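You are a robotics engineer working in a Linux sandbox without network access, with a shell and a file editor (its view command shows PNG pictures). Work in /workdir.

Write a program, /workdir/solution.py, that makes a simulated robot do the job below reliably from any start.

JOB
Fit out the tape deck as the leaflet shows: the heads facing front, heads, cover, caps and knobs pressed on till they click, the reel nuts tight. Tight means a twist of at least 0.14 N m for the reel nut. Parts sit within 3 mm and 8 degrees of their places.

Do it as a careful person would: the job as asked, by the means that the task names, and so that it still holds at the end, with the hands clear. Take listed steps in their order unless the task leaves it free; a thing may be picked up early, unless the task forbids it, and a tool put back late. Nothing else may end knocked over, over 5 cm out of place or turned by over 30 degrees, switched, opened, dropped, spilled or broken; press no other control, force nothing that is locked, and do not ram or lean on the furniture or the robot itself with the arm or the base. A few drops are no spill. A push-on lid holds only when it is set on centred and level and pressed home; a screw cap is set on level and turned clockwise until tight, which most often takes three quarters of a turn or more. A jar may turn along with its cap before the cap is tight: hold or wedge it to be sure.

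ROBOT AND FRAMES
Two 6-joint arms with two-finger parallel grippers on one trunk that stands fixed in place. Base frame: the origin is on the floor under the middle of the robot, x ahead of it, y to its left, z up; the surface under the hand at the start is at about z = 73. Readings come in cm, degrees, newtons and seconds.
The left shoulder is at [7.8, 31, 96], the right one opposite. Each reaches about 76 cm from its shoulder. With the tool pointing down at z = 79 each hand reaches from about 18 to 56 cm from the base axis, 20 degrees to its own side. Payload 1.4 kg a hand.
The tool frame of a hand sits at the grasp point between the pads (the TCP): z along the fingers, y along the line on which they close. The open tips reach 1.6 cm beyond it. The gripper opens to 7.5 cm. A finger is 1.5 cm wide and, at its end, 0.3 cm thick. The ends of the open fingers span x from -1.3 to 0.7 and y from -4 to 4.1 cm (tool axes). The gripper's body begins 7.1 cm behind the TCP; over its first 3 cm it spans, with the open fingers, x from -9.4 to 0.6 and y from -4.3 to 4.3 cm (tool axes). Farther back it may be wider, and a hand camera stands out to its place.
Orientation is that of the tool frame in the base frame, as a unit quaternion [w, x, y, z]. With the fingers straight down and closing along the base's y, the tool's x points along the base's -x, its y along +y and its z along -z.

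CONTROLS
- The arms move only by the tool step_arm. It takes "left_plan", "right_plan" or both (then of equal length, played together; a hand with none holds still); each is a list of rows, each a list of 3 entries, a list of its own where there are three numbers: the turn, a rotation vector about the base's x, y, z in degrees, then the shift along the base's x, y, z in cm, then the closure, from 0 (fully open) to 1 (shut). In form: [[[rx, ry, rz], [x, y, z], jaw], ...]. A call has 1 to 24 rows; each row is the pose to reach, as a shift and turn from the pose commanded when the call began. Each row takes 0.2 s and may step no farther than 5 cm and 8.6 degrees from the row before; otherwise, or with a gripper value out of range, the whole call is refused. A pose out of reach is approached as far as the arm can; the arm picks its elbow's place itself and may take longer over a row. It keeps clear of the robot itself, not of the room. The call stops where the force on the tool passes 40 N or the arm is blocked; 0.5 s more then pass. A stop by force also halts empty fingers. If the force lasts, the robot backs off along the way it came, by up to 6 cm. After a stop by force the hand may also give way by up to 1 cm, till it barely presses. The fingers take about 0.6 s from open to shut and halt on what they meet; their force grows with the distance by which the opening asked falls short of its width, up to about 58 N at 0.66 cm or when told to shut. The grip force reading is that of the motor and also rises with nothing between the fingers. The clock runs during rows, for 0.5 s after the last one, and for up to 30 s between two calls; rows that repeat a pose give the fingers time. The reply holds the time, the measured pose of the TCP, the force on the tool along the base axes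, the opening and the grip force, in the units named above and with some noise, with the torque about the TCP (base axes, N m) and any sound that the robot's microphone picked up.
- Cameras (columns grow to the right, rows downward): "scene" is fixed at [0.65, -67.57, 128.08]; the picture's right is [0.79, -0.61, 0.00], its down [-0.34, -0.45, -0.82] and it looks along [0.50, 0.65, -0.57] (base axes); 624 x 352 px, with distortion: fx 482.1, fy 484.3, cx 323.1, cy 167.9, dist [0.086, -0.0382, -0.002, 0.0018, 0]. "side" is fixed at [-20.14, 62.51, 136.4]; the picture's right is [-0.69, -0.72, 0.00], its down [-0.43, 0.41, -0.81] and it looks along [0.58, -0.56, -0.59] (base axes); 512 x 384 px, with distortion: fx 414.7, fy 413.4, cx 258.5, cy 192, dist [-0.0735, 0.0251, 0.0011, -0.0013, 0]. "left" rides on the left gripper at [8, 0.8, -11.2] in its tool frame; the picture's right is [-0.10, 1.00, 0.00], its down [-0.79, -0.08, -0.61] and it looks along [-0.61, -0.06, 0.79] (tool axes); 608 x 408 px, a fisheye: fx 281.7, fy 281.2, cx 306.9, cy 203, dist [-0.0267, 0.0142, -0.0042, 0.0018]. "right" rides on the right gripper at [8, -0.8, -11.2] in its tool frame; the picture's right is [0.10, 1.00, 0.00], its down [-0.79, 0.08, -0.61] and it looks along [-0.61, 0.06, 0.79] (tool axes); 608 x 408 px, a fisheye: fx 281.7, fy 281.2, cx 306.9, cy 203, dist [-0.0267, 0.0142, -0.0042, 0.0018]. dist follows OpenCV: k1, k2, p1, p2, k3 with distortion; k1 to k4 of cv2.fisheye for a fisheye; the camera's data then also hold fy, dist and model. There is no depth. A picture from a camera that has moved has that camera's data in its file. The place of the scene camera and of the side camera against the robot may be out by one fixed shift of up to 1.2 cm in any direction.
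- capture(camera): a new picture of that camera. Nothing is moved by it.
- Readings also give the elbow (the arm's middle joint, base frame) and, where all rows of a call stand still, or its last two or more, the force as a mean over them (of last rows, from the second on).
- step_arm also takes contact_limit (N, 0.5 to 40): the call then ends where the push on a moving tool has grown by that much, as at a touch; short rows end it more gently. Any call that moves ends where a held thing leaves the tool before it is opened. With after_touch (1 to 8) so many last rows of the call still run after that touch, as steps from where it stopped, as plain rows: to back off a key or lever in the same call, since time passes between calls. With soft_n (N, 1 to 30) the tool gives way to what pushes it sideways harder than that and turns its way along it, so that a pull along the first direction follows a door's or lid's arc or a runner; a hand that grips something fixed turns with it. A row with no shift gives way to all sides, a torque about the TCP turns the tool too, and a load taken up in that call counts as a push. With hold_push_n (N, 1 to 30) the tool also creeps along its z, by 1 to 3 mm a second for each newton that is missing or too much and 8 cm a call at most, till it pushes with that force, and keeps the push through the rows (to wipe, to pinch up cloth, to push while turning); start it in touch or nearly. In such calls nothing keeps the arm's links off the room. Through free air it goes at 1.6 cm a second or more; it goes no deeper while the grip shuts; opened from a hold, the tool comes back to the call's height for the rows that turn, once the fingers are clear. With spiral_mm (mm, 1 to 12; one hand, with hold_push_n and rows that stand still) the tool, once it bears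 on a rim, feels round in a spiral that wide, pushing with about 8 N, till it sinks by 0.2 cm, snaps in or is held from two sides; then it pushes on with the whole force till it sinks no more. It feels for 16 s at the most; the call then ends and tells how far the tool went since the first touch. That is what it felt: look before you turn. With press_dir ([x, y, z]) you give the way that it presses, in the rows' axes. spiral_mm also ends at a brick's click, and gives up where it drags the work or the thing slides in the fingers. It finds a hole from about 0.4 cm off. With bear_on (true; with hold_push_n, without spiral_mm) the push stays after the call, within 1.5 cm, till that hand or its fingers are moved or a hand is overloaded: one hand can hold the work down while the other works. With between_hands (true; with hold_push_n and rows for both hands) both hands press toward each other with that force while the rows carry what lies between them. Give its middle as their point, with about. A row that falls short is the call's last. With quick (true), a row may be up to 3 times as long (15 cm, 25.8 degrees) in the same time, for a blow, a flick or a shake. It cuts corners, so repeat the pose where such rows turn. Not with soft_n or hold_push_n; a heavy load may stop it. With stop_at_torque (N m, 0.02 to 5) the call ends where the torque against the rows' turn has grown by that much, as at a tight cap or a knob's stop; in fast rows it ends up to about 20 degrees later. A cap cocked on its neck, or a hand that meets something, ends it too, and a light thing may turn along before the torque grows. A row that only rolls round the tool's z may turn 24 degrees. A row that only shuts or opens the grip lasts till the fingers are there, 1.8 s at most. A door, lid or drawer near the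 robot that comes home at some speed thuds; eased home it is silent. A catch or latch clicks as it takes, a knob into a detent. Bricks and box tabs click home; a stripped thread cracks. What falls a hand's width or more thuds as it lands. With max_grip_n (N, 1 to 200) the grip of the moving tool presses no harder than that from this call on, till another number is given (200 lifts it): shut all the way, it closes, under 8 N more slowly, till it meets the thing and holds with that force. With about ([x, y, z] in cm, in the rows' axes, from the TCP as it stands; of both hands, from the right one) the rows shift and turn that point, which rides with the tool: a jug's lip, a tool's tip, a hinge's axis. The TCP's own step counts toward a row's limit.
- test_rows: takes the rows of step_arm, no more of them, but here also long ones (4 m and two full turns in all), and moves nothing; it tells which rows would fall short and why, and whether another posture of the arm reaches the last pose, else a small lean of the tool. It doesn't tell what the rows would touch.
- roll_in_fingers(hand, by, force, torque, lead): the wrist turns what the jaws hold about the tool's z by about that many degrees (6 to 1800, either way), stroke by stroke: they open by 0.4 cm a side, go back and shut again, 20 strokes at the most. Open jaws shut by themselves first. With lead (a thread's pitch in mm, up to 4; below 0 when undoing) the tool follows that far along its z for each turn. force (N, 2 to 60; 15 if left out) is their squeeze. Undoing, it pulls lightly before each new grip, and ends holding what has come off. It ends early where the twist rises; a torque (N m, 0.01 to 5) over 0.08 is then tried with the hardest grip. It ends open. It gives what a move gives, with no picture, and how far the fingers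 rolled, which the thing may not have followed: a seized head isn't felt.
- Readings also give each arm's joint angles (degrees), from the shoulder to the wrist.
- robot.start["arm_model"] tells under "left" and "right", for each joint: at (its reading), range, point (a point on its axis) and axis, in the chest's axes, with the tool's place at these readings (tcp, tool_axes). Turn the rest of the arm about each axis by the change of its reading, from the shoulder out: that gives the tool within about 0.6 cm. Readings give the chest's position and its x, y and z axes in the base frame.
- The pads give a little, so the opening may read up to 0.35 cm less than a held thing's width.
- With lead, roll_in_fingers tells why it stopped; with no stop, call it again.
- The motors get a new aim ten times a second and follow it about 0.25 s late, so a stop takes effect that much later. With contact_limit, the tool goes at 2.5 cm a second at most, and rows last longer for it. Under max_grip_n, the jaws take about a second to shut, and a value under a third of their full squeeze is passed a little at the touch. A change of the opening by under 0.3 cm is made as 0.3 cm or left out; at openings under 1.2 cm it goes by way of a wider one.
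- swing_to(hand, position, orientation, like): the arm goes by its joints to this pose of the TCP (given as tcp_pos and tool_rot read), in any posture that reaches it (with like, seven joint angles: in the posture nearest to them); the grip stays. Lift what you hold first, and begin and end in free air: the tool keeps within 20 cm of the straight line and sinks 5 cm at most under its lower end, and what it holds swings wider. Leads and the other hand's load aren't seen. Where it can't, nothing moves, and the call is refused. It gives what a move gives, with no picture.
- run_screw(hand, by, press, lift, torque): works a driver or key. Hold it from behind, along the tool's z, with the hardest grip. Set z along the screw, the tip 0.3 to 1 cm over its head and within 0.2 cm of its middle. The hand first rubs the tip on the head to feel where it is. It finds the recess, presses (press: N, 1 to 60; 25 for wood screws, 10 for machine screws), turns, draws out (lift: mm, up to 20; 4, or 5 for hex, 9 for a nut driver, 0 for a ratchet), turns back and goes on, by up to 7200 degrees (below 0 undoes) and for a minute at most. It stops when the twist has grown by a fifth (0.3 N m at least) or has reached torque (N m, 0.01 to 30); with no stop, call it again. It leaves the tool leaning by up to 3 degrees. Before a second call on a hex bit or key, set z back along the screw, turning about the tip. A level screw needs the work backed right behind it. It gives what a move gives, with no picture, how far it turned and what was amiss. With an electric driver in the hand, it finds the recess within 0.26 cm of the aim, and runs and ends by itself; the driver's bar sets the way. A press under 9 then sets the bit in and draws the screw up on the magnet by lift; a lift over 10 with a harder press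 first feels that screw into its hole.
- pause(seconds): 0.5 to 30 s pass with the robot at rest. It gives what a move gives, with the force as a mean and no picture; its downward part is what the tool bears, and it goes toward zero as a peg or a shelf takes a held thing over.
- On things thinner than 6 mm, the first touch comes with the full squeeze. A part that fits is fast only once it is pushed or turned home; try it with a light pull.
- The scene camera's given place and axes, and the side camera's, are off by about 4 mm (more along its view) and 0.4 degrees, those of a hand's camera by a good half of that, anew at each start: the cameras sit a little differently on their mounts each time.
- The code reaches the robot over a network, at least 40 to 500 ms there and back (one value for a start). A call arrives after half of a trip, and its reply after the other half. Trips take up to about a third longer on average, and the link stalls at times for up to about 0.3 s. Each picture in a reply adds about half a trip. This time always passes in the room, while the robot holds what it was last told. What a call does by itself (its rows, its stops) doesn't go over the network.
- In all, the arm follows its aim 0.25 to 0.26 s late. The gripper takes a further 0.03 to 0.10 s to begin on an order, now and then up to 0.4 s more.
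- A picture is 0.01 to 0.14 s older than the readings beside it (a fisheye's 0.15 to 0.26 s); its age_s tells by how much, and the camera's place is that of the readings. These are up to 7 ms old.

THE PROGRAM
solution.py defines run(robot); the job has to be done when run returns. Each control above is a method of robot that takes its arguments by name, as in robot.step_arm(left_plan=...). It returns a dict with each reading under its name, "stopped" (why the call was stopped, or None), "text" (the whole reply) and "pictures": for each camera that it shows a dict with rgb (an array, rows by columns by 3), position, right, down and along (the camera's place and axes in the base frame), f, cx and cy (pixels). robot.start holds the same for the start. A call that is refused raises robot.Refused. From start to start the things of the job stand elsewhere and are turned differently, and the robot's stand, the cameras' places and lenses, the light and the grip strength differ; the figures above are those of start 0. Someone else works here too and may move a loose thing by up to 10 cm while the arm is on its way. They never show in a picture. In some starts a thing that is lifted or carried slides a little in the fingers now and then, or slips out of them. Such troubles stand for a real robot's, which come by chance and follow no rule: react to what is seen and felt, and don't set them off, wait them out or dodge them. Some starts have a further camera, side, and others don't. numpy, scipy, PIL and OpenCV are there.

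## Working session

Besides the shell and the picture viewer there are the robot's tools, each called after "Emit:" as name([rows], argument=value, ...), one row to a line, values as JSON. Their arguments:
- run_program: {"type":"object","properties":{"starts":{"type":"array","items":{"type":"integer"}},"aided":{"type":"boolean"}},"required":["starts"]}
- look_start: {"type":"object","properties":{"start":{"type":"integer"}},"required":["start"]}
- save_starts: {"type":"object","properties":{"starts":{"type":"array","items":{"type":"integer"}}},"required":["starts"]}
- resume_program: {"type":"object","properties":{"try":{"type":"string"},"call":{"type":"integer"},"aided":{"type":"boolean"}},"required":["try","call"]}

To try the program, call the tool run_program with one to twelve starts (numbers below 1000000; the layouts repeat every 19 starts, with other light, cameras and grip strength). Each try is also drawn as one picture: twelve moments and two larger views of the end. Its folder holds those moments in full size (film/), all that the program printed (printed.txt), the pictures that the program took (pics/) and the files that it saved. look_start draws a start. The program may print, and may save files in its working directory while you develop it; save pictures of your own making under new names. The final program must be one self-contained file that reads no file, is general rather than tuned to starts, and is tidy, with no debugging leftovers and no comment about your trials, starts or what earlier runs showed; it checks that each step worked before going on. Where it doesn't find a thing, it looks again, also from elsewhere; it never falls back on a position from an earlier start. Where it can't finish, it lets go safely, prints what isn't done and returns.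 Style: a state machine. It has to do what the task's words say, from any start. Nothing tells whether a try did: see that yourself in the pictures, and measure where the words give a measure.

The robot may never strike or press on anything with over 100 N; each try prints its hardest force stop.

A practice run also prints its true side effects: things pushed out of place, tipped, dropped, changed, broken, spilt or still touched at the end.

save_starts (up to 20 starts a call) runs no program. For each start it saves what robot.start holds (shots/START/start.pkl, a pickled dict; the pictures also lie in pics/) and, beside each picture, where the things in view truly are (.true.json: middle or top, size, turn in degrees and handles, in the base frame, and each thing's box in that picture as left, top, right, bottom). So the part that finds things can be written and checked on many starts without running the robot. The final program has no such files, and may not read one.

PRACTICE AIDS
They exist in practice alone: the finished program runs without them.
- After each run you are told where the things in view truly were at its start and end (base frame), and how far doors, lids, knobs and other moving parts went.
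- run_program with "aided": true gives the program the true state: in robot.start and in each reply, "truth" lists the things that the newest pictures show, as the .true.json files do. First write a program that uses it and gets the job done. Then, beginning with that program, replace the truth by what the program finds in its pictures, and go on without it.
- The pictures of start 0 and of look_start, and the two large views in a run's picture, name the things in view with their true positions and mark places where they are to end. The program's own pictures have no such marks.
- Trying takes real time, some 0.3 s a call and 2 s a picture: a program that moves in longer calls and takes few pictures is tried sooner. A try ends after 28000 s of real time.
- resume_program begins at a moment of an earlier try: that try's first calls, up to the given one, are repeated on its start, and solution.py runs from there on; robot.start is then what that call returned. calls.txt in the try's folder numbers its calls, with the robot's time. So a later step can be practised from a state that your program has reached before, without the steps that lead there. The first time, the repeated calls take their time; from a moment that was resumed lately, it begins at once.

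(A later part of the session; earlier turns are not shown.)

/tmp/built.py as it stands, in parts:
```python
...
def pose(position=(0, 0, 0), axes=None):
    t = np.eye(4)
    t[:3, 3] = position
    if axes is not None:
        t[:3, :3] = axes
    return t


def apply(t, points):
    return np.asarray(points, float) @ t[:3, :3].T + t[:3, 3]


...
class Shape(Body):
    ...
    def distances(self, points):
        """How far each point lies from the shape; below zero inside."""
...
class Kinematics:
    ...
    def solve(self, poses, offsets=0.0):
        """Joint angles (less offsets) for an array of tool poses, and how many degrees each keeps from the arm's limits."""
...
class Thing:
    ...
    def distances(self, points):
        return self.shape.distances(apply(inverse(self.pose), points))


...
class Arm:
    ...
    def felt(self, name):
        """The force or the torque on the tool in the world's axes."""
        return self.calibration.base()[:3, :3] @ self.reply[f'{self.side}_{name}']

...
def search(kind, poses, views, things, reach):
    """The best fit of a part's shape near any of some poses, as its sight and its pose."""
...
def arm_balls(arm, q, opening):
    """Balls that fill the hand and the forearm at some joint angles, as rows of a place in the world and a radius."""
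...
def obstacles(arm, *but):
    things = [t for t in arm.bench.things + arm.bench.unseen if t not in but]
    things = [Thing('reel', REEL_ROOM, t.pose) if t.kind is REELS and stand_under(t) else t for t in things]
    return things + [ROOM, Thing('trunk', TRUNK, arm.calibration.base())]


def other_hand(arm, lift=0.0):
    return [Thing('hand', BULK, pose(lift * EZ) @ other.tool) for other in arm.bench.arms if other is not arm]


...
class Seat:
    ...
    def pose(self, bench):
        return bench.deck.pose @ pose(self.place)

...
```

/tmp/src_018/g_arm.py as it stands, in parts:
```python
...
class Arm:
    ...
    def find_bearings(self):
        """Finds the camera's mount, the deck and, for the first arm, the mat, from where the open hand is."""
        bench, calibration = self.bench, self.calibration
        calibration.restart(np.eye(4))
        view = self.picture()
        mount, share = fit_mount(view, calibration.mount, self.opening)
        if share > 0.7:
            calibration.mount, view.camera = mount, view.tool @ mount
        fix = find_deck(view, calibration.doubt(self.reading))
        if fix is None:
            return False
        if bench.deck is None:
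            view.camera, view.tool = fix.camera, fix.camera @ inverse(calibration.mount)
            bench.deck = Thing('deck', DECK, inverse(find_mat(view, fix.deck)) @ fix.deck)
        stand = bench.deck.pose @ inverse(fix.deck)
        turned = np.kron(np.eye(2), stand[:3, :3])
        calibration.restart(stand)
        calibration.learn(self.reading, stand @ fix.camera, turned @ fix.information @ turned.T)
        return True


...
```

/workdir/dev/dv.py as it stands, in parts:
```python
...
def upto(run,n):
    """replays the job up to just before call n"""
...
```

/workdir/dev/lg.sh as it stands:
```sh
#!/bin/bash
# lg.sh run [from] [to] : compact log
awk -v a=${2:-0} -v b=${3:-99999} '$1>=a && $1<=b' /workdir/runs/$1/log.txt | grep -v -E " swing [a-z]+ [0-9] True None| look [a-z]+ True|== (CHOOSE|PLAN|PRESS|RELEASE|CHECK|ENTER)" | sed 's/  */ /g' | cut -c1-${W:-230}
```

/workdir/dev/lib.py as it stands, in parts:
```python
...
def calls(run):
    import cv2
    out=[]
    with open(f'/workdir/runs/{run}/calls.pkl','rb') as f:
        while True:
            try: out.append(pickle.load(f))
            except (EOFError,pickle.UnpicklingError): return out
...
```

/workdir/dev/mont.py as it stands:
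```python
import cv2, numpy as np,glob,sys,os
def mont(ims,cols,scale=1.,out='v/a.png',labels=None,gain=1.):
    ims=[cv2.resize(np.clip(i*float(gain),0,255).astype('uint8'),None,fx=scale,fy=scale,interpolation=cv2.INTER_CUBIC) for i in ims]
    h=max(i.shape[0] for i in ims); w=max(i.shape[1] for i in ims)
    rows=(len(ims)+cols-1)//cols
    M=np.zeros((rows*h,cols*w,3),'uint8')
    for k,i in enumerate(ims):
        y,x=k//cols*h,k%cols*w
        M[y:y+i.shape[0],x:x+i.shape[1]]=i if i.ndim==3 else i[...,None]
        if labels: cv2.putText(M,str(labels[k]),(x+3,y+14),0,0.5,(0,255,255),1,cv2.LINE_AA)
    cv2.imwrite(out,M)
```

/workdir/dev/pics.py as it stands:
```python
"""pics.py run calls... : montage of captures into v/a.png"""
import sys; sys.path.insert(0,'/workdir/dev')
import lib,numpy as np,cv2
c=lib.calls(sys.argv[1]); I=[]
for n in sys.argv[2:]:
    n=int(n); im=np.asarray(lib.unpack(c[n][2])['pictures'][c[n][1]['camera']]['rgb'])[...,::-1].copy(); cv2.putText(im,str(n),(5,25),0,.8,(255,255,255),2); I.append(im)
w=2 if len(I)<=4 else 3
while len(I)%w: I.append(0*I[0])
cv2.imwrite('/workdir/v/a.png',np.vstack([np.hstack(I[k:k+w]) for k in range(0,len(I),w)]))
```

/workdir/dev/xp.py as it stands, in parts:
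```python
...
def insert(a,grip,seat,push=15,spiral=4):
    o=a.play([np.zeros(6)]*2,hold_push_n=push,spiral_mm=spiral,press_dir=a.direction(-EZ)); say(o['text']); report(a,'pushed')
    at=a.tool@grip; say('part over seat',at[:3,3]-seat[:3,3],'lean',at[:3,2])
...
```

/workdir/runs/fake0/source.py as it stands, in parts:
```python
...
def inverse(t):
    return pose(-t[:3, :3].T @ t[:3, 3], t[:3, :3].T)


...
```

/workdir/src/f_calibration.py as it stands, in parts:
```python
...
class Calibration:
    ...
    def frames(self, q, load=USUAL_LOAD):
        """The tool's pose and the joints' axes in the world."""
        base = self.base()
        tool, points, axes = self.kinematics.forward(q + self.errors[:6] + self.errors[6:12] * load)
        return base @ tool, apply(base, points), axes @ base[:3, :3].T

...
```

```bash
cd /workdir; sed -i 's/if share > 0.7:/if share > 0.55:/' src/g_arm.py; grep -h -c "press 14" runs/020*/log.txt | paste -sd+ | bc; grep "press 30" runs/020*/log.txt | cut -c10-170; grep -E "pushed|PUSH" runs/020*/log.txt | cut -c10-170; W=190 dev/lg.sh 020_start2019 470 530
```

```text
start2019/log.txt:  71    press 30 [-.46 -.37 -.82] [-.59 1.2 -.36] [-3.6 -6.7 33.5]  None
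start2021/log.txt: 123    press 30 [-.80 -.26 -1.0] [.84 3.5 .10] [-.61 -8.8 36.7]  None
start2021/log.txt: 134    press 30 [-.73 -.09 -1.1] [.77 4.1 -.14] [-3.3 -14.6 34.3]  None
start2021/log.txt: 145    press 30 [-.68 -.13 -1.2] [.72 3.4 -.20] [-6.5 -13.3 34.4]  None
start2022/log.txt: 231    press 30 [.02 .73 -.66] [.59 1.9 -.28] [.36 -4.0 26.5]  None
start2022/log.txt: 409    press 30 [-.06 .12 -.53] [-.30 .59 .16] [2.4 1.7 24.8]  None
start2023/log.txt: 333    press 30 [-.04 .14 -.28] [.03 .98 -.07] [6.8 -3.2 35.8]  None
start2025/log.txt: 104    press 30 [-.39 -.72 -.29] [-1.5 .63 .13] [-1.8 -2.5 31.7]  None
start2030/log.txt:  83    press 30 [-.22 -.45 -1.0] [-2.0 1.7 .20] [7.3 -1.9 20.4] snap None
start2030/log.txt: 108    press 30 [-.53 -.61 -.81] [-1.5 1.3 .18] [.90 -1.9 33.3]  None
start2031/log.txt:  73    press 30 [.28 -.17 -.97] [-.13 -1.9 .16] [.81 -10.4 35.3]  None
start2031/log.txt:  83    press 30 [.68 -.34 -1.2] [.02 -3.4 .20] [4.8 -15.8 34.2]  None
start2031/log.txt: 135    press 30 [-.66 -.33 -.88] [.14 3.2 -.43] [-.05 -10.1 34.5]  None
start2022/log.txt: 235 == PUSH_HOME cap of the left guide roller t 343.20
start2022/log.txt: 240    pushed [-.28 -.30 -.65] [-1.5 -2.7 18.1] 
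start2022/log.txt: 243 == PUSH_HOME cap of the left guide roller t 354.20
start2022/log.txt: 248    pushed [-.38 -.32 -.69] [.25 -.46 20.7] 
start2022/log.txt: 251 == PUSH_HOME cap of the left guide roller t 367.90
start2022/log.txt: 256    pushed [-.34 -.19 -.84] [-.04 -4.7 24.7] snap
start2023/log.txt: 337 == PUSH_HOME head cover t 621.30
start2023/log.txt: 342    pushed [-.30 1.8 -1.4] [2.9 .69 11.1] 
start2023/log.txt: 345 == PUSH_HOME head cover t 637.20
start2023/log.txt: 350    pushed [.21 -.31 -.84] [1.2 -3.3 27.0] snap
 470 lowered [-.01 -.03 1.2] [.12 -4.8 3.9] 
 475 height [.01 .01 -.03] [.20 -.26 .00] 1.22
 475 plan reel nut 3.50 ((left 2.94 h75 t30 c0.0 [-23. 2.] h60 t30 c0.5 ))
 475 == PICK left reel nut t 724.60
 479 track [-.01 -.01 -.00] [.00 .00 .00] 1.18
 482 down [-.00 .07 .07] [.29 -.54 2.0] None
 483 shut 2.77 2.94 [.08 .15 -.03]
 484 grip [-.08 .00 -.01] 0.30 [.68]
 487 grip [.01 .00 -.01] 0.19 [.55]
 489 hover [-.09 .10 2.0] [.06 .10 -.11]
 490 hover [-.08 -.10 1.7] [-.07 .15 -.09]
 491 hover [.11 .23 2.3] [.59 -.15 -.12]
 492 hover [-.10 -.11 1.7] [-.35 .02 .22]
 493 peck [.09 .08 1.1] 1.60 [.00 .58 1.2] 
 494 lowered [.07 .10 .80] [1.4 2.5 1.0] 
 497 height [-.00 .00 .79] [.14 -.03 .00] 1.19
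 497 == TIGHTEN left reel nut t 752.80
 502 turned 126.40 126.40 2.94 [-.04 .08 .05] [-1.4 -6.8 8.3] [.92 1.1 1.9] None 
 504 turned 126.40 126.40 0.00 [.04 -.06 -.06] [-2.0 -11.1 -1.5] [.34 .18 .37] None 
 508 height [.00 -.00 -.00] [-.18 -.01 -.00] 0.18
 510 height [-.00 -.00 -.03] [-.12 .00 .00] 0.10
 510 !! TROUBLE Trouble('the reel nut has not stayed in its place')
 510 == RECOVER left reel nut t 783.80
 511 == FIND left reel nut t 785.80
 515 found ()
 515 doubtful ()
 528 found ()
 528 doubtful ()bash: bc: command not found
```

```bash
cd /workdir; cat > /tmp/t.py <<'E'
import sys; sys.path.insert(0,'/workdir/dev')
import lib,numpy as np
c=lib.calls(sys.argv[1])
for n in range(int(sys.argv[2]),int(sys.argv[3])):
    name,kw,r=c[n][:3]
    if name=='capture': print(n,'capture',kw); continue
    side='left' if 'left_plan' in kw else 'right'; p=kw[side+'_plan']
    print(n,side[0],len(p),np.round(p[-1][0],0),np.round(p[-1][1],1),round(p[-1][2],2),{k:v for k,v in kw.items() if 'plan' not in k},r[side+'_tcp_pos'],r[side+'_joint angles'],r[side+'_ft_force'],r[side+'_gripper_width'],r['stopped'],r.get('heard'),r['time'])
    if len(sys.argv)>4: print('    ',r['text'].split('\n')[0][:300])
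E
cp /tmp/t.py dev/calls.py; python dev/calls.py 020_start2019 498 506 t; grep turned runs/020*/log.txt | awk '{s=$0; sub(/.*\] \[.*\] \[/,"[",s); print substr($1,15,4),$2,s}' | python3 -c "
import sys,re
for l in sys.stdin:
    v=[float(x) for x in re.search(r'\[(.*?)\]',l).group(1).split()]
    if sum(x*x for x in v)>.5**2: print(l.strip()[:90])"
```

```text
498 l 13 [ -1. -15.  70.] [-0.5 -0.6 -1.5] 0.41 {} [58.53, 5.37, 87.39] [33.9, 63.4, 0.0, 38.8, 55.7, 134.8, 64.5] [5.8, -3.5, 0.2] 4.55 None None 757.1
     time: 757.1
499 l 2 [ 0. -0.  0.] [ 0.1 -0.  -2.1] 0.41 {} [58.53, 5.43, 85.46] [34.0, 64.0, 0.0, 42.1, 52.3, 135.2, 65.2] [-5.9, 5.0, 0.9] 4.55 None None 758.3
     time: 758.3
500 l 1 [-0. -0. -0.] [ 0.1 -0.1 -0.2] 0.41 {} [58.64, 5.42, 85.02] [33.9, 64.2, 0.0, 42.8, 51.2, 135.2, 65.2] [9.5, -7.2, -0.9] 4.55 None None 759.3
     time: 759.3
501 l 1 [-0. -0. -0.] [-0.  -0.1  0.3] 0.41 {} [58.77, 5.29, 85.35] [34.0, 64.1, 0.0, 42.3, 51.3, 135.2, 65.2] [-1.9, 2.0, -1.0] 4.55 None None 760.2
     time: 760.2
502 l 17 [   5.   -8. -126.] [0.6 1.4 0.6] 1.0 {'max_grip_n': 20, 'stop_at_torque': 0.25} [60.21, 5.97, 87.83] [13.5, 64.3, 0.0, 39.9, 50.3, 37.5, -65.4] [-6.7, 1.3, 8.4] 2.94 None None 765.2
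     time: 765.2
503 l 17 [ -5.   8. 126.] [-0.6 -1.4 -0.7] 0.41 {} [58.59, 5.28, 85.09] [34.0, 63.8, 0.0, 43.3, 50.8, 134.8, 64.9] [0.1, 1.1, -0.8] 4.42 None None 770.1
     time: 770.1
504 l 17 [   5.   -8. -126.] [0.6 1.4 0.6] 1.0 {'max_grip_n': 20, 'stop_at_torque': 0.25} [59.38, 6.48, 86.24] [13.5, 65.4, 0.0, 39.7, 52.9, 38.9, -65.7] [-11.1, 1.9, -1.3] 0.0 None None 776.6
     time: 776.6
505 l 1 [0. 0. 0.] [0. 0. 0.] 0.41 {} [59.26, 6.63, 86.02] [13.5, 65.6, 0.0, 39.6, 53.4, 39.4, -65.7] [5.8, -0.9, 0.8] 4.42 None None 778.0
     time: 778.0
2019 502 [.92 1.1 1.9] None
2019 504 [.34 .18 .37] NoneTraceback (most recent call last):
  File "<string>", line 4, in <module>
    v=[float(x) for x in re.search(r'\[(.*?)\]',l).group(1).split()]
                         ^^^^^^^^^^^^^^^^^^^^^^^^^^^^^^^
AttributeError: 'NoneType' object has no attribute 'group'
```

```bash
cd /workdir; grep turned runs/020_start2014/log.txt | cut -c1-150 | head -24; W=170 dev/lg.sh 020_start2029 255 298
```

```text
 538    turned 181.70 181.70 2.90 [-.08 -.05 .11] [-1.4 -1.1 -.71] [.03 .06 -.07] None 
 542    turned 181.70 181.70 2.90 [-.15 .08 .06] [2.8 8.9 -.18] [-.03 .10 -.08] None 
 546    turned 181.70 181.70 2.88 [.10 -.05 .07] [-1.3 -3.0 -1.4] [.04 .05 -.06] None 
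 550    turned 181.70 181.70 2.86 [.03 .02 .09] [2.9 5.9 2.1] [-.12 .15 -.04] None 
 554    turned 181.70 181.70 2.75 [-.22 .09 .05] [3.1 8.1 -.49] [.14 .04 -.14] None 
 558    turned 181.70 181.70 2.75 [.00 -.03 .08] [3.0 5.7 2.7] [.02 .11 -.02] None 
 562    turned 181.70 181.70 2.75 [.02 -.03 .09] [2.3 7.1 .40] [.02 .09 -.09] None 
 572    turned 181.70 181.70 2.75 [-.15 .06 .08] [3.2 7.9 .91] [-.00 .05 .08] None 
 576    turned 181.70 181.70 2.75 [-.25 -.00 .10] [3.1 9.3 .03] [-.06 .09 -.05] None 
 580    turned 181.70 181.70 2.75 [.02 -.16 .07] [2.7 6.3 1.4] [.09 .02 .04] None 
 584    turned 181.70 181.70 2.75 [.20 -.06 .08] [3.1 5.2 1.1] [.03 .05 -.01] None 
 588    turned 181.70 181.70 2.75 [-.20 -.03 .20] [2.6 7.8 -.49] [-.01 .06 .01] None 
 591    turned 15.80 181.70 2.75 [-.03 .06 .01] [1.4 5.3 1.6] [.24 -.07 .00] stopped in row 5 (left hand): the torque grew by the amount asked; the co
 593    turned 15.80 63.20 2.71 [-.03 .02 -.09] [.84 6.1 2.6] [-.07 .18 -.03] stopped in row 8 (left hand): the torque grew by the amount asked; the c
 620    turned 142.20 142.20 2.90 [-.16 -.04 .09] [7.1 -6.7 .19] [-.29 -.07 -.21] None 
 622    turned 142.20 142.20 2.75 [-.05 .06 .05] [6.6 -3.3 .05] [-.14 .15 -.18] None 
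 624    turned 142.20 142.20 2.75 [-.26 -.13 .05] [-6.1 8.9 .35] [-.14 .15 -.16] None 
 626    turned 142.20 142.20 2.73 [.02 -.10 .07] [7.5 -6.5 -.81] [-.06 .22 -.19] None 
 628    turned 142.20 142.20 2.73 [.04 .06 .10] [7.6 -6.9 .09] [-.05 .19 -.09] None 
 630    turned 142.20 142.20 2.73 [.01 -.00 .11] [8.0 -5.3 -.58] [-.06 .20 -.04] None 
 632    turned 142.20 142.20 2.73 [-.01 -.05 .09] [8.8 -5.6 -.19] [-.09 .19 -.04] None 
 634    turned 142.20 142.20 2.73 [-.09 -.13 .06] [8.6 -5.7 -.49] [-.06 .17 -.11] None 
 636    turned 142.20 142.20 2.73 [-.09 -.17 .09] [3.9 -2.7 .36] [-.05 .21 -.03] None 
 642    turned 142.20 142.20 2.73 [.01 .22 .06] [8.6 -7.9 -.13] [.10 .18 .02] None 
 255 pitched 0.30 0.00 [.22 .00 .28]
 255 grip [.01 .00 .36] 0.05 [.11]
 257 hover [.38 .37 2.8] [.96 -1.2 -.02]
 258 hover [.32 .19 2.5] [-.11 -.99 -.08]
 259 hover [.05 1.3 1.5] [2.7 .28 -.33]
 260 hover [.07 1.3 1.7] [3.1 .03 -.45]
 261 peck [.07 1.1 1.4] 1.80 [.40 4.9 13.9] 
 262 rubbed [.10 1.1 1.3] 1.80 [-.00 5.1 15.1] 
 263 held True [.01 .10 .08] [-.15 -.34 .13] [.24]
 265 pitched 0.33 0.00 [.00 .00 .00]
 265 grip [-.01 .01 .01] -0.29 [.20]
 267 hover [-.14 1.4 2.5] [3.4 .34 -.62]
 268 hover [-.10 1.2 1.9] [2.6 .00 -.59]
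 269 hover [.18 1.2 1.7] [2.9 -.58 -.84]
 270 hover [.35 1.1 1.7] [2.9 -.57 -.83]
 271 peck [.28 1.3 1.7] 1.80 [-.69 1.5 -.36] 
 272 rubbed [.12 1.2 1.2] 1.80 [.62 5.7 .75] 
 272 !! TROUBLE Slipped('the cover slipped out of the fingers')
 272 == RECOVER head cover t 427.90
 274 == FIND head cover t 430.20
 278 found ((cover [.36 -1.9 6.6] 1.01 0))
 278 doubtful ()
 278 wall -0.89 0
 278 plan cover 6.10 ((left 3.18 h180 t-0 c2.7 [ 0. -2.] h-0 t-0 c0.0 ))
 278 == PICK head cover t 437.80
 282 track [-.02 .04 -.05] [.00 .00 .56] 1.07
 284 down [-.05 -.03 -.08] [.20 1.4 1.6] None
 285 shut 0.29 3.18 [.11 .65 -.14]
 287 !! TROUBLE Trouble('the fingers did not get hold of the cover')
 287 == RECOVER head cover t 460.70
 288 == FIND head cover t 461.80
 292 found ((cover [.38 -2.5 6.6] 1.06 90))
 292 doubtful ()
 292 plan cover inf ()
 292 !! TROUBLE Trouble('no way was found to take the cover')
 292 == RECOVER head cover t 471.00
 293 == FIND head cover t 481.30
 297 found ((cover [.45 -2.5 6.5] 1.02 91))
 297 doubtful ()
 297 plan cover inf ()
 297 !! TROUBLE Trouble('no way was found to take the cover')
 297 == RECOVER head cover t 488.00
 298 == FIND head cover t 498.70
```

```bash
cd /workdir; W=190 dev/lg.sh 020_start2026 405 510
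```

```text
 405 shut 5.21 5.40 [.11 .11 -.08]
 406 grip [.04 -.00 .01] 0.08 [.59]
 409 grip [-.01 -.01 -.00] 0.39 [.67]
 411 hover [.15 -.12 4.8] [-.33 .27 .02]
 412 hover [-.04 .04 4.6] [.07 -.18 .12]
 413 peck [.02 .16 3.6] 4.40 [-1.1 -.31 1.1] 
 414 lowered [-.02 .16 -.02] [-.60 .17 1.7] 
 417 height [-.01 .00 -.01] [-.66 .46 -.00] 1.11
 417 plan reel 8.40 ((right 1.20 h130 t14 c0.5 [-35. 8.] h166 t2 c0.0 ))
 417 == PICK full reel t 567.00
 419 track [.00 -.04 .03] [.00 .00 .00] 1.47
 424 look right False [26 27] [0 0] [.02 -.02 .01]
 427 down [-.21 -.95 -1.1] [22.7 -18.8 12.7] None
 429 !! TROUBLE Trouble('the fingers did not get hold of the reel')
 429 == RECOVER full reel t 588.30
 430 == FIND full reel t 589.10
 436 found ((reel [-35.6 8.0 3.8] 1.49 0))
 436 doubtful ()
 436 tape (([35.5 8.0 3.8] 0.03) ([-35.6 8.0 3.8] 0.20))
 436 plan reel 9.70 ((right 1.20 h150 t14 c0.3 [-36. 8.] h171 t4 c0.3 ))
 436 == PICK full reel t 602.30
 438 track [.02 .01 .04] [.00 .00 .00] 1.48
 444 down [.29 -.11 -.47] [16.2 -11.4 6.7] None
 448 !! TROUBLE Trouble('the fingers did not get hold of the reel')
 448 == RECOVER full reel t 622.10
 449 == FIND full reel t 622.90
 455 found ((reel [-35.5 8.0 3.8] 1.53 0))
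 455 doubtful ()
 455 tape (([35.5 8.0 3.8] 0.04) ([-35.5 8.0 3.8] 0.20))
 455 plan reel 10.00 ((right 1.20 h130 t14 c0.5 [-35. 8.] h166 t2 c0.0 ))
 455 == PICK full reel t 637.50
 457 track [.00 .01 -.01] [.00 .00 .00] 1.48
 461 look right False [24 26] [0 0] [.03 -.00 -.08]
 464 down [-1.3 -1.5 .77] [12.4 -12.2 9.1] None
 466 !! TROUBLE Trouble('the fingers did not get hold of the reel')
 466 == RECOVER full reel t 658.10
 467 == FIND full reel t 658.80
 472 found ((reel [-35.6 8.0 3.8] 1.52 0))
 472 doubtful ()
 472 tape (([35.5 8.0 3.8] 0.04) ([-35.6 8.0 3.8] 0.18))
 472 plan reel 10.70 ((left 1.20 h155 t14 c0.4 [-36. 8.] h106 t4 c1.6 ))
 472 == PICK full reel t 672.00
 474 track [.04 .20 .00] [.00 .00 .00] 1.49
 477 look left False [19 19] [0 0] [-.02 .01 .06]
 480 down [-.01 .06 .05] [1.5 -.95 2.3] None
 481 shut 1.30 1.20 [-.05 -.02 .24]
 485 look left False [0 0] [39 70] [-.04 -.40 -.10]
 485 grip [-.00 -.01 -.02] 0.00 [.36]
 486 watcher True
 487 held False [.32 .00 -.09] [-.28 -.35 -.00] [.68]
 489 hover [-.03 .07 3.2] [-.11 -.02 -.16]
 490 hover [-.04 -.00 3.1] [-.08 -.25 -.15]
 491 peck [.02 .02 1.9] 2.80 [-4.5 -3.2 2.1] 
 492 lowered [-.02 -.01 1.2] [-5.7 -2.8 2.1] 
 495 swing left 3 False None [51.7 12.8 -3.0]
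 495 !! TROUBLE Trouble('the left arm was stopped on its way')
 495 == RECOVER full reel t 713.80
 497 == FIND full reel t 715.30
 497 plan reel 5.30 ((right 1.20 h167 t4 c0.0 [8. 8.] h166 t2 c0.0 ))
 497 == PICK full reel t 715.30
 498 swing left 3 False None [51.6 12.7 -3.0]
 498 !! TROUBLE Trouble('the left arm was stopped on its way')
 498 == RECOVER full reel t 736.40
 500 == FIND full reel t 738.00
 500 plan reel 5.30 ((right 1.20 h167 t4 c0.0 [8. 8.] h166 t2 c0.0 ))
 500 == PICK full reel t 738.00
 500 !! TROUBLE Trouble('the left arm has no clear way')
 500 == RECOVER full reel t 738.00
 502 == FIND full reel t 757.70
 502 plan reel 5.30 ((right 1.20 h167 t4 c0.0 [8. 8.] h166 t2 c0.0 ))
 502 == PICK full reel t 757.70
 502 !! TROUBLE Trouble('the left arm has no clear way')
 502 == RECOVER full reel t 757.70
 504 == FIND full reel t 778.00
 504 plan reel 5.30 ((right 1.20 h167 t4 c0.0 [8. 8.] h166 t2 c0.0 ))
 504 == PICK full reel t 778.00
 504 !! TROUBLE Trouble('the left arm has no clear way')
 504 == RECOVER full reel t 778.00
 506 == FIND full reel t 797.10
 506 plan reel 5.30 ((right 1.20 h167 t4 c0.0 [8. 8.] h166 t2 c0.0 ))
 506 == PICK full reel t 797.10
 506 !! TROUBLE Trouble('the left arm has no clear way')
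 506 == RECOVER full reel t 797.10
 508 == FIND full reel t 816.00
 508 plan reel 5.30 ((right 1.20 h167 t4 c0.0 [8. 8.] h166 t2 c0.0 ))
 508 == PICK full reel t 816.00
 508 !! TROUBLE Trouble('the left arm has no clear way')
```

```bash
cd /workdir; W=170 dev/lg.sh 020_start2029 222 256; python dev/calls.py 020_start2026 486 501 t | cut -c1-330
```

```text
 222 hover [-.02 -.04 1.2] [.07 -.20 .14]
 223 peck [-.05 .15 .78] 1.15 [-.60 -.22 .69] 
 224 rubbed [-.02 .08 .57] 1.15 [-1.7 3.5 .66] 
 225 lowered [.00 .11 .24] [-.74 3.0 1.1] 
 226 press 14 [-.02 .01 -.33] [-.35 .07 .09] [3.0 -5.2 10.9] snap None
 230 height [-.00 .00 -.04] [.28 -.05 -.00] 0.97
 230 plan cover 6.20 ((right 3.18 h90 t10 c0.0 [40. -7.] h60 t10 c0.0 [27. -8.]) (left 3.18 h60 t30 c0.0 [27. -8.] h-0 t30 c0.0 ))
 230 == PICK head cover t 355.80
 232 track [.02 .01 -.03] [.00 .00 .32] 1.25
 235 down [-.06 -.08 .03] [.28 .87 1.7] None
 236 shut 3.15 3.18 [-.11 -.05 -.10]
 237 grip [-.00 -.01 -.02] 0.11 [.64]
 238 == PUT_DOWN head cover t 368.20
 240 grip [.01 .00 -.02] -0.10 [.61]
 245 track [.10 -.02 -.02] [.00 .00 -.19] 1.21
 245 plan cover 3.60 ((left 3.18 h60 t30 c0.0 [27. -8.] h-0 t30 c0.0 ))
 245 == PICK head cover t 376.10
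 248 track [.02 .02 -.01] [.00 .00 .02] 1.25
 250 down [-.10 .01 -.08] [-6.6 -4.6 1.3] None
 251 shut 3.10 3.18 [-.07 .10 -.13]
 252 grip [-.12 .00 -.01] 0.45 [.49]
 255 pitched 0.30 0.00 [.22 .00 .28]
 255 grip [.01 .00 .36] 0.05 [.11]
486 r 12 [-21. -15.  70.] [16.1 34.4 -2.8] 0.0 {} [42.67, -2.86, 94.86] [46.3, 42.7, 0.0, 56.4, 70.9, 111.2, -24.8] [-1.4, -0.3, 1.8] 7.5 None None 700.5
     time: 700.5
487 capture {'camera': 'right'}
488 l 1 [-0.  1.  0.] [-0.1  0.3 -0.7] 1.0 {} [41.22, -6.42, 85.33] [65.6, 62.5, 0.0, 85.8, -28.1, 170.8, -58.7] [1.1, 1.2, -5.2] 1.18 None None 701.9
     time: 701.9
489 l 1 [ 0. -0.  0.] [-0.   0.  -0.1] 1.0 {} [41.22, -6.45, 85.27] [65.6, 62.7, 0.0, 85.5, -27.8, 170.9, -58.7] [-2.6, 3.7, 1.3] 1.18 None None 702.7
     time: 702.7
490 l 1 [ 0. -0.  0.] [-0.   0.1 -0.1] 1.0 {} [41.23, -6.38, 85.17] [65.6, 62.8, 0.0, 85.8, -28.4, 170.9, -58.8] [-1.6, -1.1, 0.5] 1.18 None None 703.4
     time: 703.4
491 l 2 [ 0. -0.  0.] [-0.1 -0.  -1.1] 1.0 {} [41.15, -6.42, 83.99] [65.7, 64.9, 0.0, 85.1, -30.0, 171.1, -59.3] [-3.2, 4.5, 2.2] 1.18 None None 704.4
     time: 704.4
492 l 1 [0. 0. 0.] [-0.  -0.  -0.8] 1.0 {} [41.18, -6.41, 83.21] [65.6, 66.2, 0.0, 84.4, -31.0, 171.2, -59.5] [-2.8, 5.7, 2.2] 1.18 None None 705.2
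     time: 705.2
493 l 1 [0. 0. 0.] [0. 0. 0.] 0.63 {} [41.19, -6.43, 83.16] [65.6, 66.3, 0.0, 84.5, -31.0, 171.0, -59.7] [2.1, -1.9, -3.2] 2.78 None None 706.4
     time: 706.4
494 l 2 [ 0. -0.  0.] [-2.9 -0.9  1.1] 0.63 {} [38.24, -7.33, 84.02] [69.1, 64.2, 0.0, 80.5, -5.5, 174.3, -39.8] [2.2, -4.6, -3.4] 2.78 None None 707.3
     time: 707.3
495 l 24 [-63.  -4.   3.] [10.1 16.7 41.1] 0.63 {} [38.27, -14.14, 93.78] [71.0, 48.2, 0.0, 77.1, 4.0, 155.1, -34.2] [0.9, -0.9, -2.5] 2.78 None None 713.8
     time: 713.8
496 l 1 [-0. -0. -0.] [0. 0. 2.] 0.63 {} [38.26, -14.18, 93.86] [71.0, 48.1, 0.0, 77.1, 3.8, 155.1, -33.7] [1.4, -3.9, -2.0] 2.78 None None 714.5
     time: 714.5
497 r 1 [-0.  0.  0.] [-0. -0.  2.] 0.0 {} [42.77, -2.96, 95.81] [46.1, 42.8, 0.0, 54.2, 72.9, 111.2, -24.9] [-3.4, -4.2, -2.2] 7.5 None None 715.3
     time: 715.3
498 l 24 [-65.  -4. -46.] [15.   1.3 37. ] 0.63 {} [38.19, -14.05, 93.83] [71.0, 48.0, 0.0, 77.1, 4.6, 155.1, -33.6] [1.3, -1.7, -0.7] 2.78 None None 736.4
     time: 736.4
499 l 1 [-0. -0. -0.] [0. 0. 2.] 0.63 {} [38.19, -14.05, 93.83] [71.0, 48.0, 0.0, 77.1, 4.6, 155.1, -33.6] [0.4, -1.1, -0.6] 2.78 None None 737.2
     time: 737.2
500 r 1 [-0.  0.  0.] [-0. -0.  2.] 0.0 {} [42.82, -2.91, 96.0] [46.1, 42.9, 0.0, 53.5, 73.3, 111.2, -24.9] [0.3, -0.7, 1.2] 7.5 None None 738.0
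     time: 738.0
```

View /workdir/runs/020_start2026/film.png

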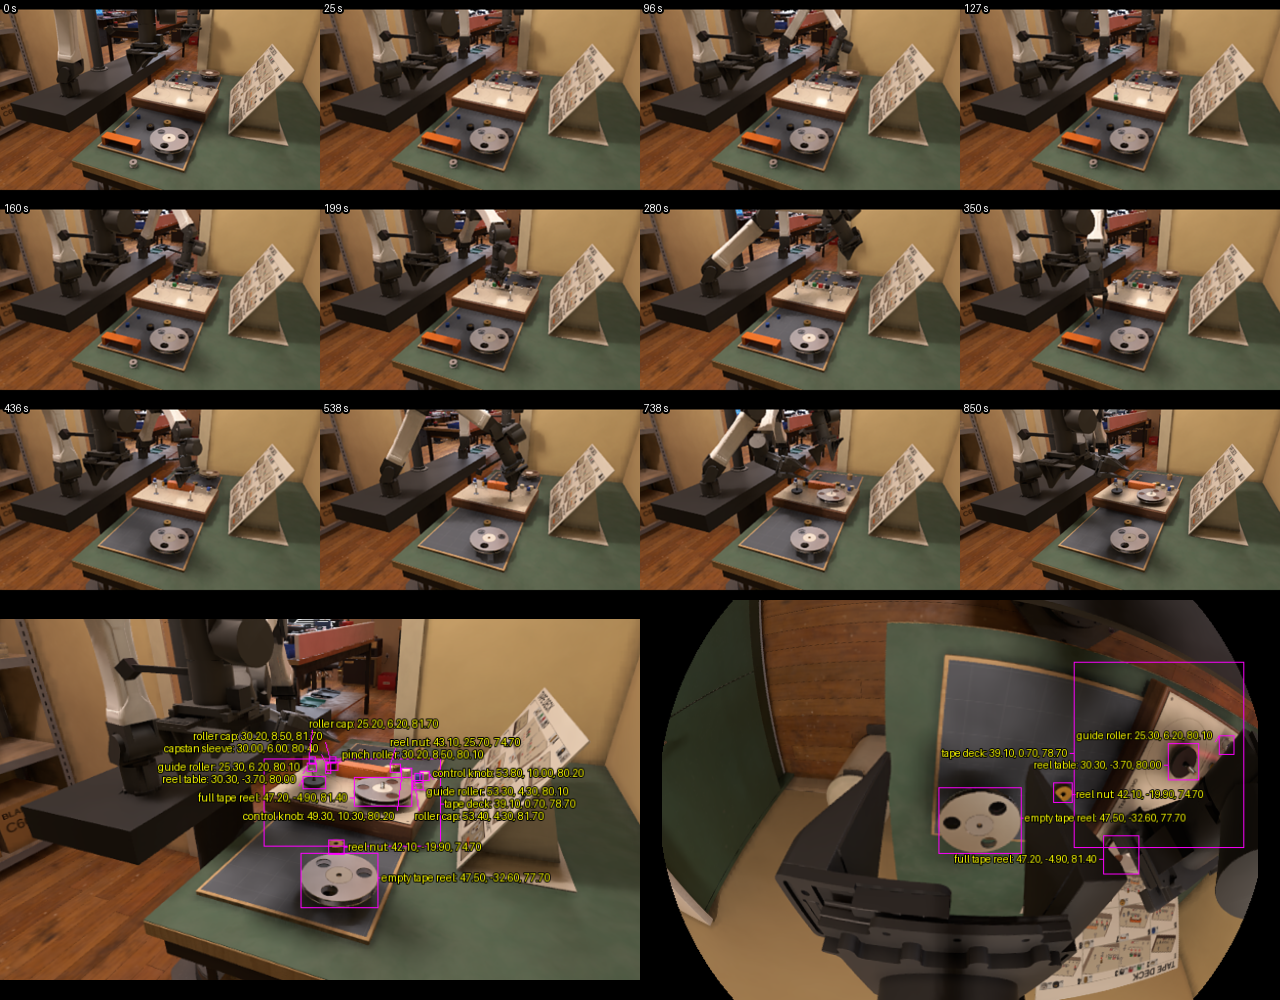

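```bash
cd /workdir/dev; cat > /tmp/t.py <<'E'
import sys,glob,time; sys.path.insert(0,'/workdir/dev')
from dv import *
run='020_start2026'
for n in (427,444,464):
    job=upto(run,n+1); arm=job.arm; q=arm.calibration.kinematics.solve(arm.reading)[0][0]
    tool,points,axes=arm.calibration.frames(q)
    B=arm_balls(arm,q,arm.opening)
    print(n,np.degrees(q).round(0),'tool',tool[:3,3].round(1),'x',tool[:3,0].round(2),'pts',points[2:].round(1).tolist(),'deck',job.bench.deck.pose[:3,3].round(1))
    out=[]
    for t in obstacles(arm,job.part)+other_hand(arm):
        d=t.distances(B[:,:3])-B[:,3]; k=np.argmin(d)
        out.append((round(d[k],2),t.name,len(B)-k,B[k].round(1).tolist(),apply(inverse(tool),B[k,:3]).round(1).tolist()))
    for o in sorted(out)[:4]: print('   ',o)
    print('   torque',arm.felt('wrist_torque'),arm.felt('ft_force'))
E
python /tmp/t.py; python calls.py 020_start2026 425 429 | cut -c1-250;  python calls.py 020_start2026 442 447 | cut -c1-250; python calls.py 020_start2026 462 466 | cut -c1-250; python - <<'E'
import lib
c=lib.calls('020_start2026'); print(c[495][2]['text'][-700:])
E
```

```text
427 [ 61.  90.  40. -22. 109.  95.] tool [-32.4   3.    4.1] x [-0.74 -0.67 -0.06] pts [[7.4, -20.3, 22.4], [-12.4, -9.5, 11.2], [-19.6, -5.5, 12.8], [-20.8, -3.5, 8.0]] deck [ 2.2 -0.6  5. ]
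    (-0.05, 'reel nut', 268, [-24.2, 2.3, 1.8, 0.2], [-5.4, -4.2, -5.1])
    (1.57, 'room', 256, [-28.7, -1.8, 1.4, 0.2], [0.7, -4.2, -5.1])
    (1.8, 'deck', 7, [-12.4, -9.5, 11.2, 4.5], [-6.9, 0.1, -23.6])
    (2.06, 'cap', 7, [-12.4, -9.5, 11.2, 4.5], [-6.9, 0.1, -23.6])
   torque [-0.47 -1.71 -0.32] [ 22.74 -18.79  12.67]
444 [ 62.  91.  38. -24.  92. -88.] tool [-30.7   5.3   4.8] x [0.51 0.86 0.02] pts [[7.2, -20.7, 21.8], [-12.8, -10.0, 10.8], [-20.0, -6.3, 12.7], [-22.1, -4.9, 8.0]] deck [ 2.2 -0.6  5. ]
    (0.11, 'reel nut', 554, [-24.3, 2.4, 2.0, 0.2], [0.7, 4.5, -6.1])
    (1.45, 'deck', 7, [-12.8, -10.0, 10.8, 4.5], [-4.0, -0.0, -24.0])
    (1.76, 'room', 588, [-28.7, -3.2, 1.6, 0.2], [-6.4, 4.5, -5.1])
    (2.02, 'cap', 2, [-8.8, -12.2, 13.0, 3.5], [-3.8, -1.0, -29.0])
   torque [ 0.   -0.13 -0.04] [ 16.19 -11.35   6.66]
464 [ 61.  91.  38. -25. 106.  97.] tool [-33.4   2.6   5.9] x [-0.72 -0.69  0.01] pts [[7.4, -20.4, 21.9], [-12.6, -9.5, 11.0], [-19.7, -5.6, 13.2], [-21.3, -3.6, 8.6]] deck [ 2.2 -0.6  5. ]
    (1.01, 'reel nut', 270, [-24.8, 2.8, 2.8, 0.2], [-6.4, -4.2, -5.1])
    (1.66, 'deck', 7, [-12.6, -9.5, 11.0, 4.5], [-6.6, 0.2, -23.7])
    (1.93, 'cap', 2, [-8.6, -11.7, 13.2, 3.5], [-7.9, 1.4, -28.4])
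    (2.39, 'pinch roller', 7, [-12.6, -9.5, 11.0, 4.5], [-6.6, 0.2, -23.7])
   torque [-0.06 -0.48 -0.21] [ 12.4  -12.22   9.15]
425 r 1 [ 0.  0. -0.] [ 1.4  0.9 -0.4] 0.52 {} [42.53, 33.76, 78.99] [61.5, 84.7, 0.0, 50.8, -29.6, 110.3, 97.9] [-7.1, -11.6, 4.8] 3.62 None None 584.7
426 r 1 [ 1. -0. -0.] [0.1 0.1 0.4] 0.52 {} [42.59, 33.86, 78.89] [61.5, 85.0, 0.0, 49.9, -28.4, 110.2, 98.0] [-8.8, -11.5, 3.7] 3.64 None None 585.5
427 r 2 [ 1. -1. -0.] [1.1 0.8 0.1] 0.52 {} [42.75, 34.91, 77.97] [61.4, 89.6, 0.0, 39.9, -21.6, 108.7, 94.7] [-18.8, -22.6, 12.9] 3.59 None None 586.4
428 r 1 [0. 0. 0.] [0. 0. 0.] 0.52 {} [42.74, 34.93, 78.01] [61.4, 89.6, 0.0, 39.9, -21.6, 108.6, 94.7] [-15.5, -16.9, 11.2] 3.59 None None 587.1
442 r 1 [-0. -1.  0.] [ 0.6  1.3 -0.3] 0.47 {} [44.31, 32.17, 78.57] [62.2, 85.2, 0.0, 49.7, -29.5, 91.8, -86.9] [-7.0, -12.8, 4.9] 4.03 None None 617.2
443 r 1 [ 1. -1.  0.] [0.2 0.2 0.6] 0.47 {} [44.55, 32.6, 79.75] [62.1, 85.5, 0.0, 48.6, -31.0, 91.3, -87.3] [-5.0, -9.2, 4.8] 4.02 None None 617.9
444 r 2 [-1.  1. -0.] [ 0.6  0.9 -1. ] 0.47 {} [45.05, 33.26, 78.27] [62.2, 91.1, 0.0, 37.8, -23.5, 92.1, -87.8] [-11.4, -16.1, 6.8] 4.02 None None 618.9
445 r 1 [2. 0. 0.] [0.1 0.3 0.5] 0.47 {} [45.13, 33.45, 78.17] [62.1, 92.3, 0.0, 35.8, -23.2, 91.8, -86.8] [-14.1, -16.7, 6.0] 4.03 None None 619.6
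446 r 1 [ 1. -0.  0.] [0.  0.1 0.6] 0.47 {} [45.15, 33.43, 78.31] [61.9, 92.0, 0.0, 36.8, -24.7, 90.9, -86.8] [-2.7, 2.5, -3.1] 4.03 None None 620.4
462 r 1 [-0. -0. -0.] [ 1.7  1.4 -0.5] 0.52 {} [42.79, 33.84, 79.84] [61.3, 84.3, 0.0, 50.8, -30.3, 110.3, 98.2] [-6.1, -10.0, 5.6] 3.61 None None 654.7
463 r 1 [-1.  0.  0.] [-0.   0.  -0.4] 0.52 {} [43.11, 33.93, 79.92] [61.1, 85.0, 0.0, 49.4, -30.2, 110.0, 97.9] [-3.9, -7.7, 4.7] 3.6 None None 655.4
464 r 2 [-1.  1.  0.] [ 0.7  0.8 -0.9] 0.52 {} [42.35, 35.96, 79.75] [61.5, 90.8, 0.0, 37.7, -24.9, 106.1, 97.1] [-12.2, -12.3, 9.3] 3.58 None None 656.4
465 r 1 [0. 0. 0.] [0. 0. 0.] 0.52 {} [42.36, 35.97, 79.78] [61.5, 90.8, 0.0, 37.7, -24.9, 106.1, 97.1] [-11.5, -8.4, 8.9] 3.58 None None 657.1
0
left_joint angles: [71.0, 48.2, 0.0, 77.1, 4.0, 155.1, -34.2]
left_elbow: [13.09, 9.5, 113.6]
left hand out of reach, approached as far as the arm can: row 4 (row 4: the arm would meet the other arm; short by 1.3 cm and 3.0 degrees)
right_tcp_pos: [42.72, -2.92, 94.83]
right_tool_rot: [0.118, -0.556, 0.807, -0.164]
right_ft_force: [-3.8, -3.3, -1.1]
right_wrist_torque: [-0.01, 0.04, -0.04]
right_gripper_width: 7.5
right_grip_force: 0.1
right_joint angles: [46.2, 42.7, 0.0, 56.4, 71.0, 111.2, -24.8]
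right_elbow: [19.77, -15.6, 115.41]
left joints allow a turn about the tool's z of: [80.0, 0.0]
chest position: [0.0, 0.01, 95.99]
chest axes: [[1.0, 0.0, 0.0], [0.0, 1.0, 0.0], [0.0, 0.0, 1.0]]
```

```bash
cd /workdir; python dev/pics.py 020_start2029 248 252 255 263 265 278; python dev/calls.py 020_start2029 253 263 | cut -c1-250
```

```text
253 l 2 [ 0. -0. -0.] [0.  0.1 3.5] 1.0 {'max_grip_n': 40} [45.73, -14.72, 80.46] [49.2, 67.2, 0.0, 42.9, 39.9, 97.9, 18.9] [-2.6, 3.5, -2.4] 3.1 None None 392.3
254 l 14 [  0.  -3. -60.] [ 3.3 27.9  4.5] 1.0 {} [49.22, 13.06, 85.83] [15.1, 39.4, 0.0, 80.3, 49.2, 58.8, -70.3] [-1.2, 0.1, 5.1] 3.08 None None 396.5
255 capture {'camera': 'left'}
256 l 1 [ 1.  1. -1.] [-0.2  0.2 -1.4] 1.0 {} [49.43, 12.92, 84.87] [15.2, 40.8, 0.0, 80.3, 48.1, 58.7, -71.0] [0.0, 0.5, 11.7] 3.06 None None 398.6
257 l 1 [1. 1. 0.] [-0.4  0.3 -0.8] 1.0 {} [49.37, 12.94, 84.68] [15.2, 40.7, 0.0, 80.8, 47.6, 58.7, -71.1] [1.7, 2.2, 21.2] 3.06 None None 399.7
258 l 1 [1. 1. 0.] [-0.3  0.3 -0.7] 1.0 {} [49.23, 12.99, 84.42] [15.2, 41.5, 0.0, 80.0, 48.7, 58.8, -71.1] [-0.8, 2.9, 24.7] 3.06 None None 400.8
259 l 1 [ 1. -0.  0.] [-0.2  0.3 -0.5] 1.0 {} [50.26, 13.19, 83.41] [15.3, 42.3, 0.0, 81.0, 44.9, 60.6, -71.8] [-1.4, 0.3, 12.7] 2.75 None None 402.4
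260 l 1 [-0.  3.  0.] [-1.2  0.1  0.5] 1.0 {} [50.18, 13.18, 83.57] [15.3, 41.6, 0.0, 81.8, 44.1, 60.5, -71.7] [9.5, -2.5, 6.0] 2.73 None None 403.5
261 l 3 [-0.  3.  0.] [-1.1  0.1 -0.7] 1.0 {} [50.04, 13.19, 83.32] [15.3, 42.1, 0.0, 81.6, 44.5, 60.3, -71.8] [5.3, -0.4, 13.8] 2.73 None None 405.0
262 l 22 [-0. -0.  0.] [0. 0. 0.] 1.0 {} [50.04, 13.16, 83.22] [15.2, 42.4, 0.0, 81.2, 44.9, 60.1, -71.9] [5.5, 0.0, 15.0] 2.68 None None 410.9
```

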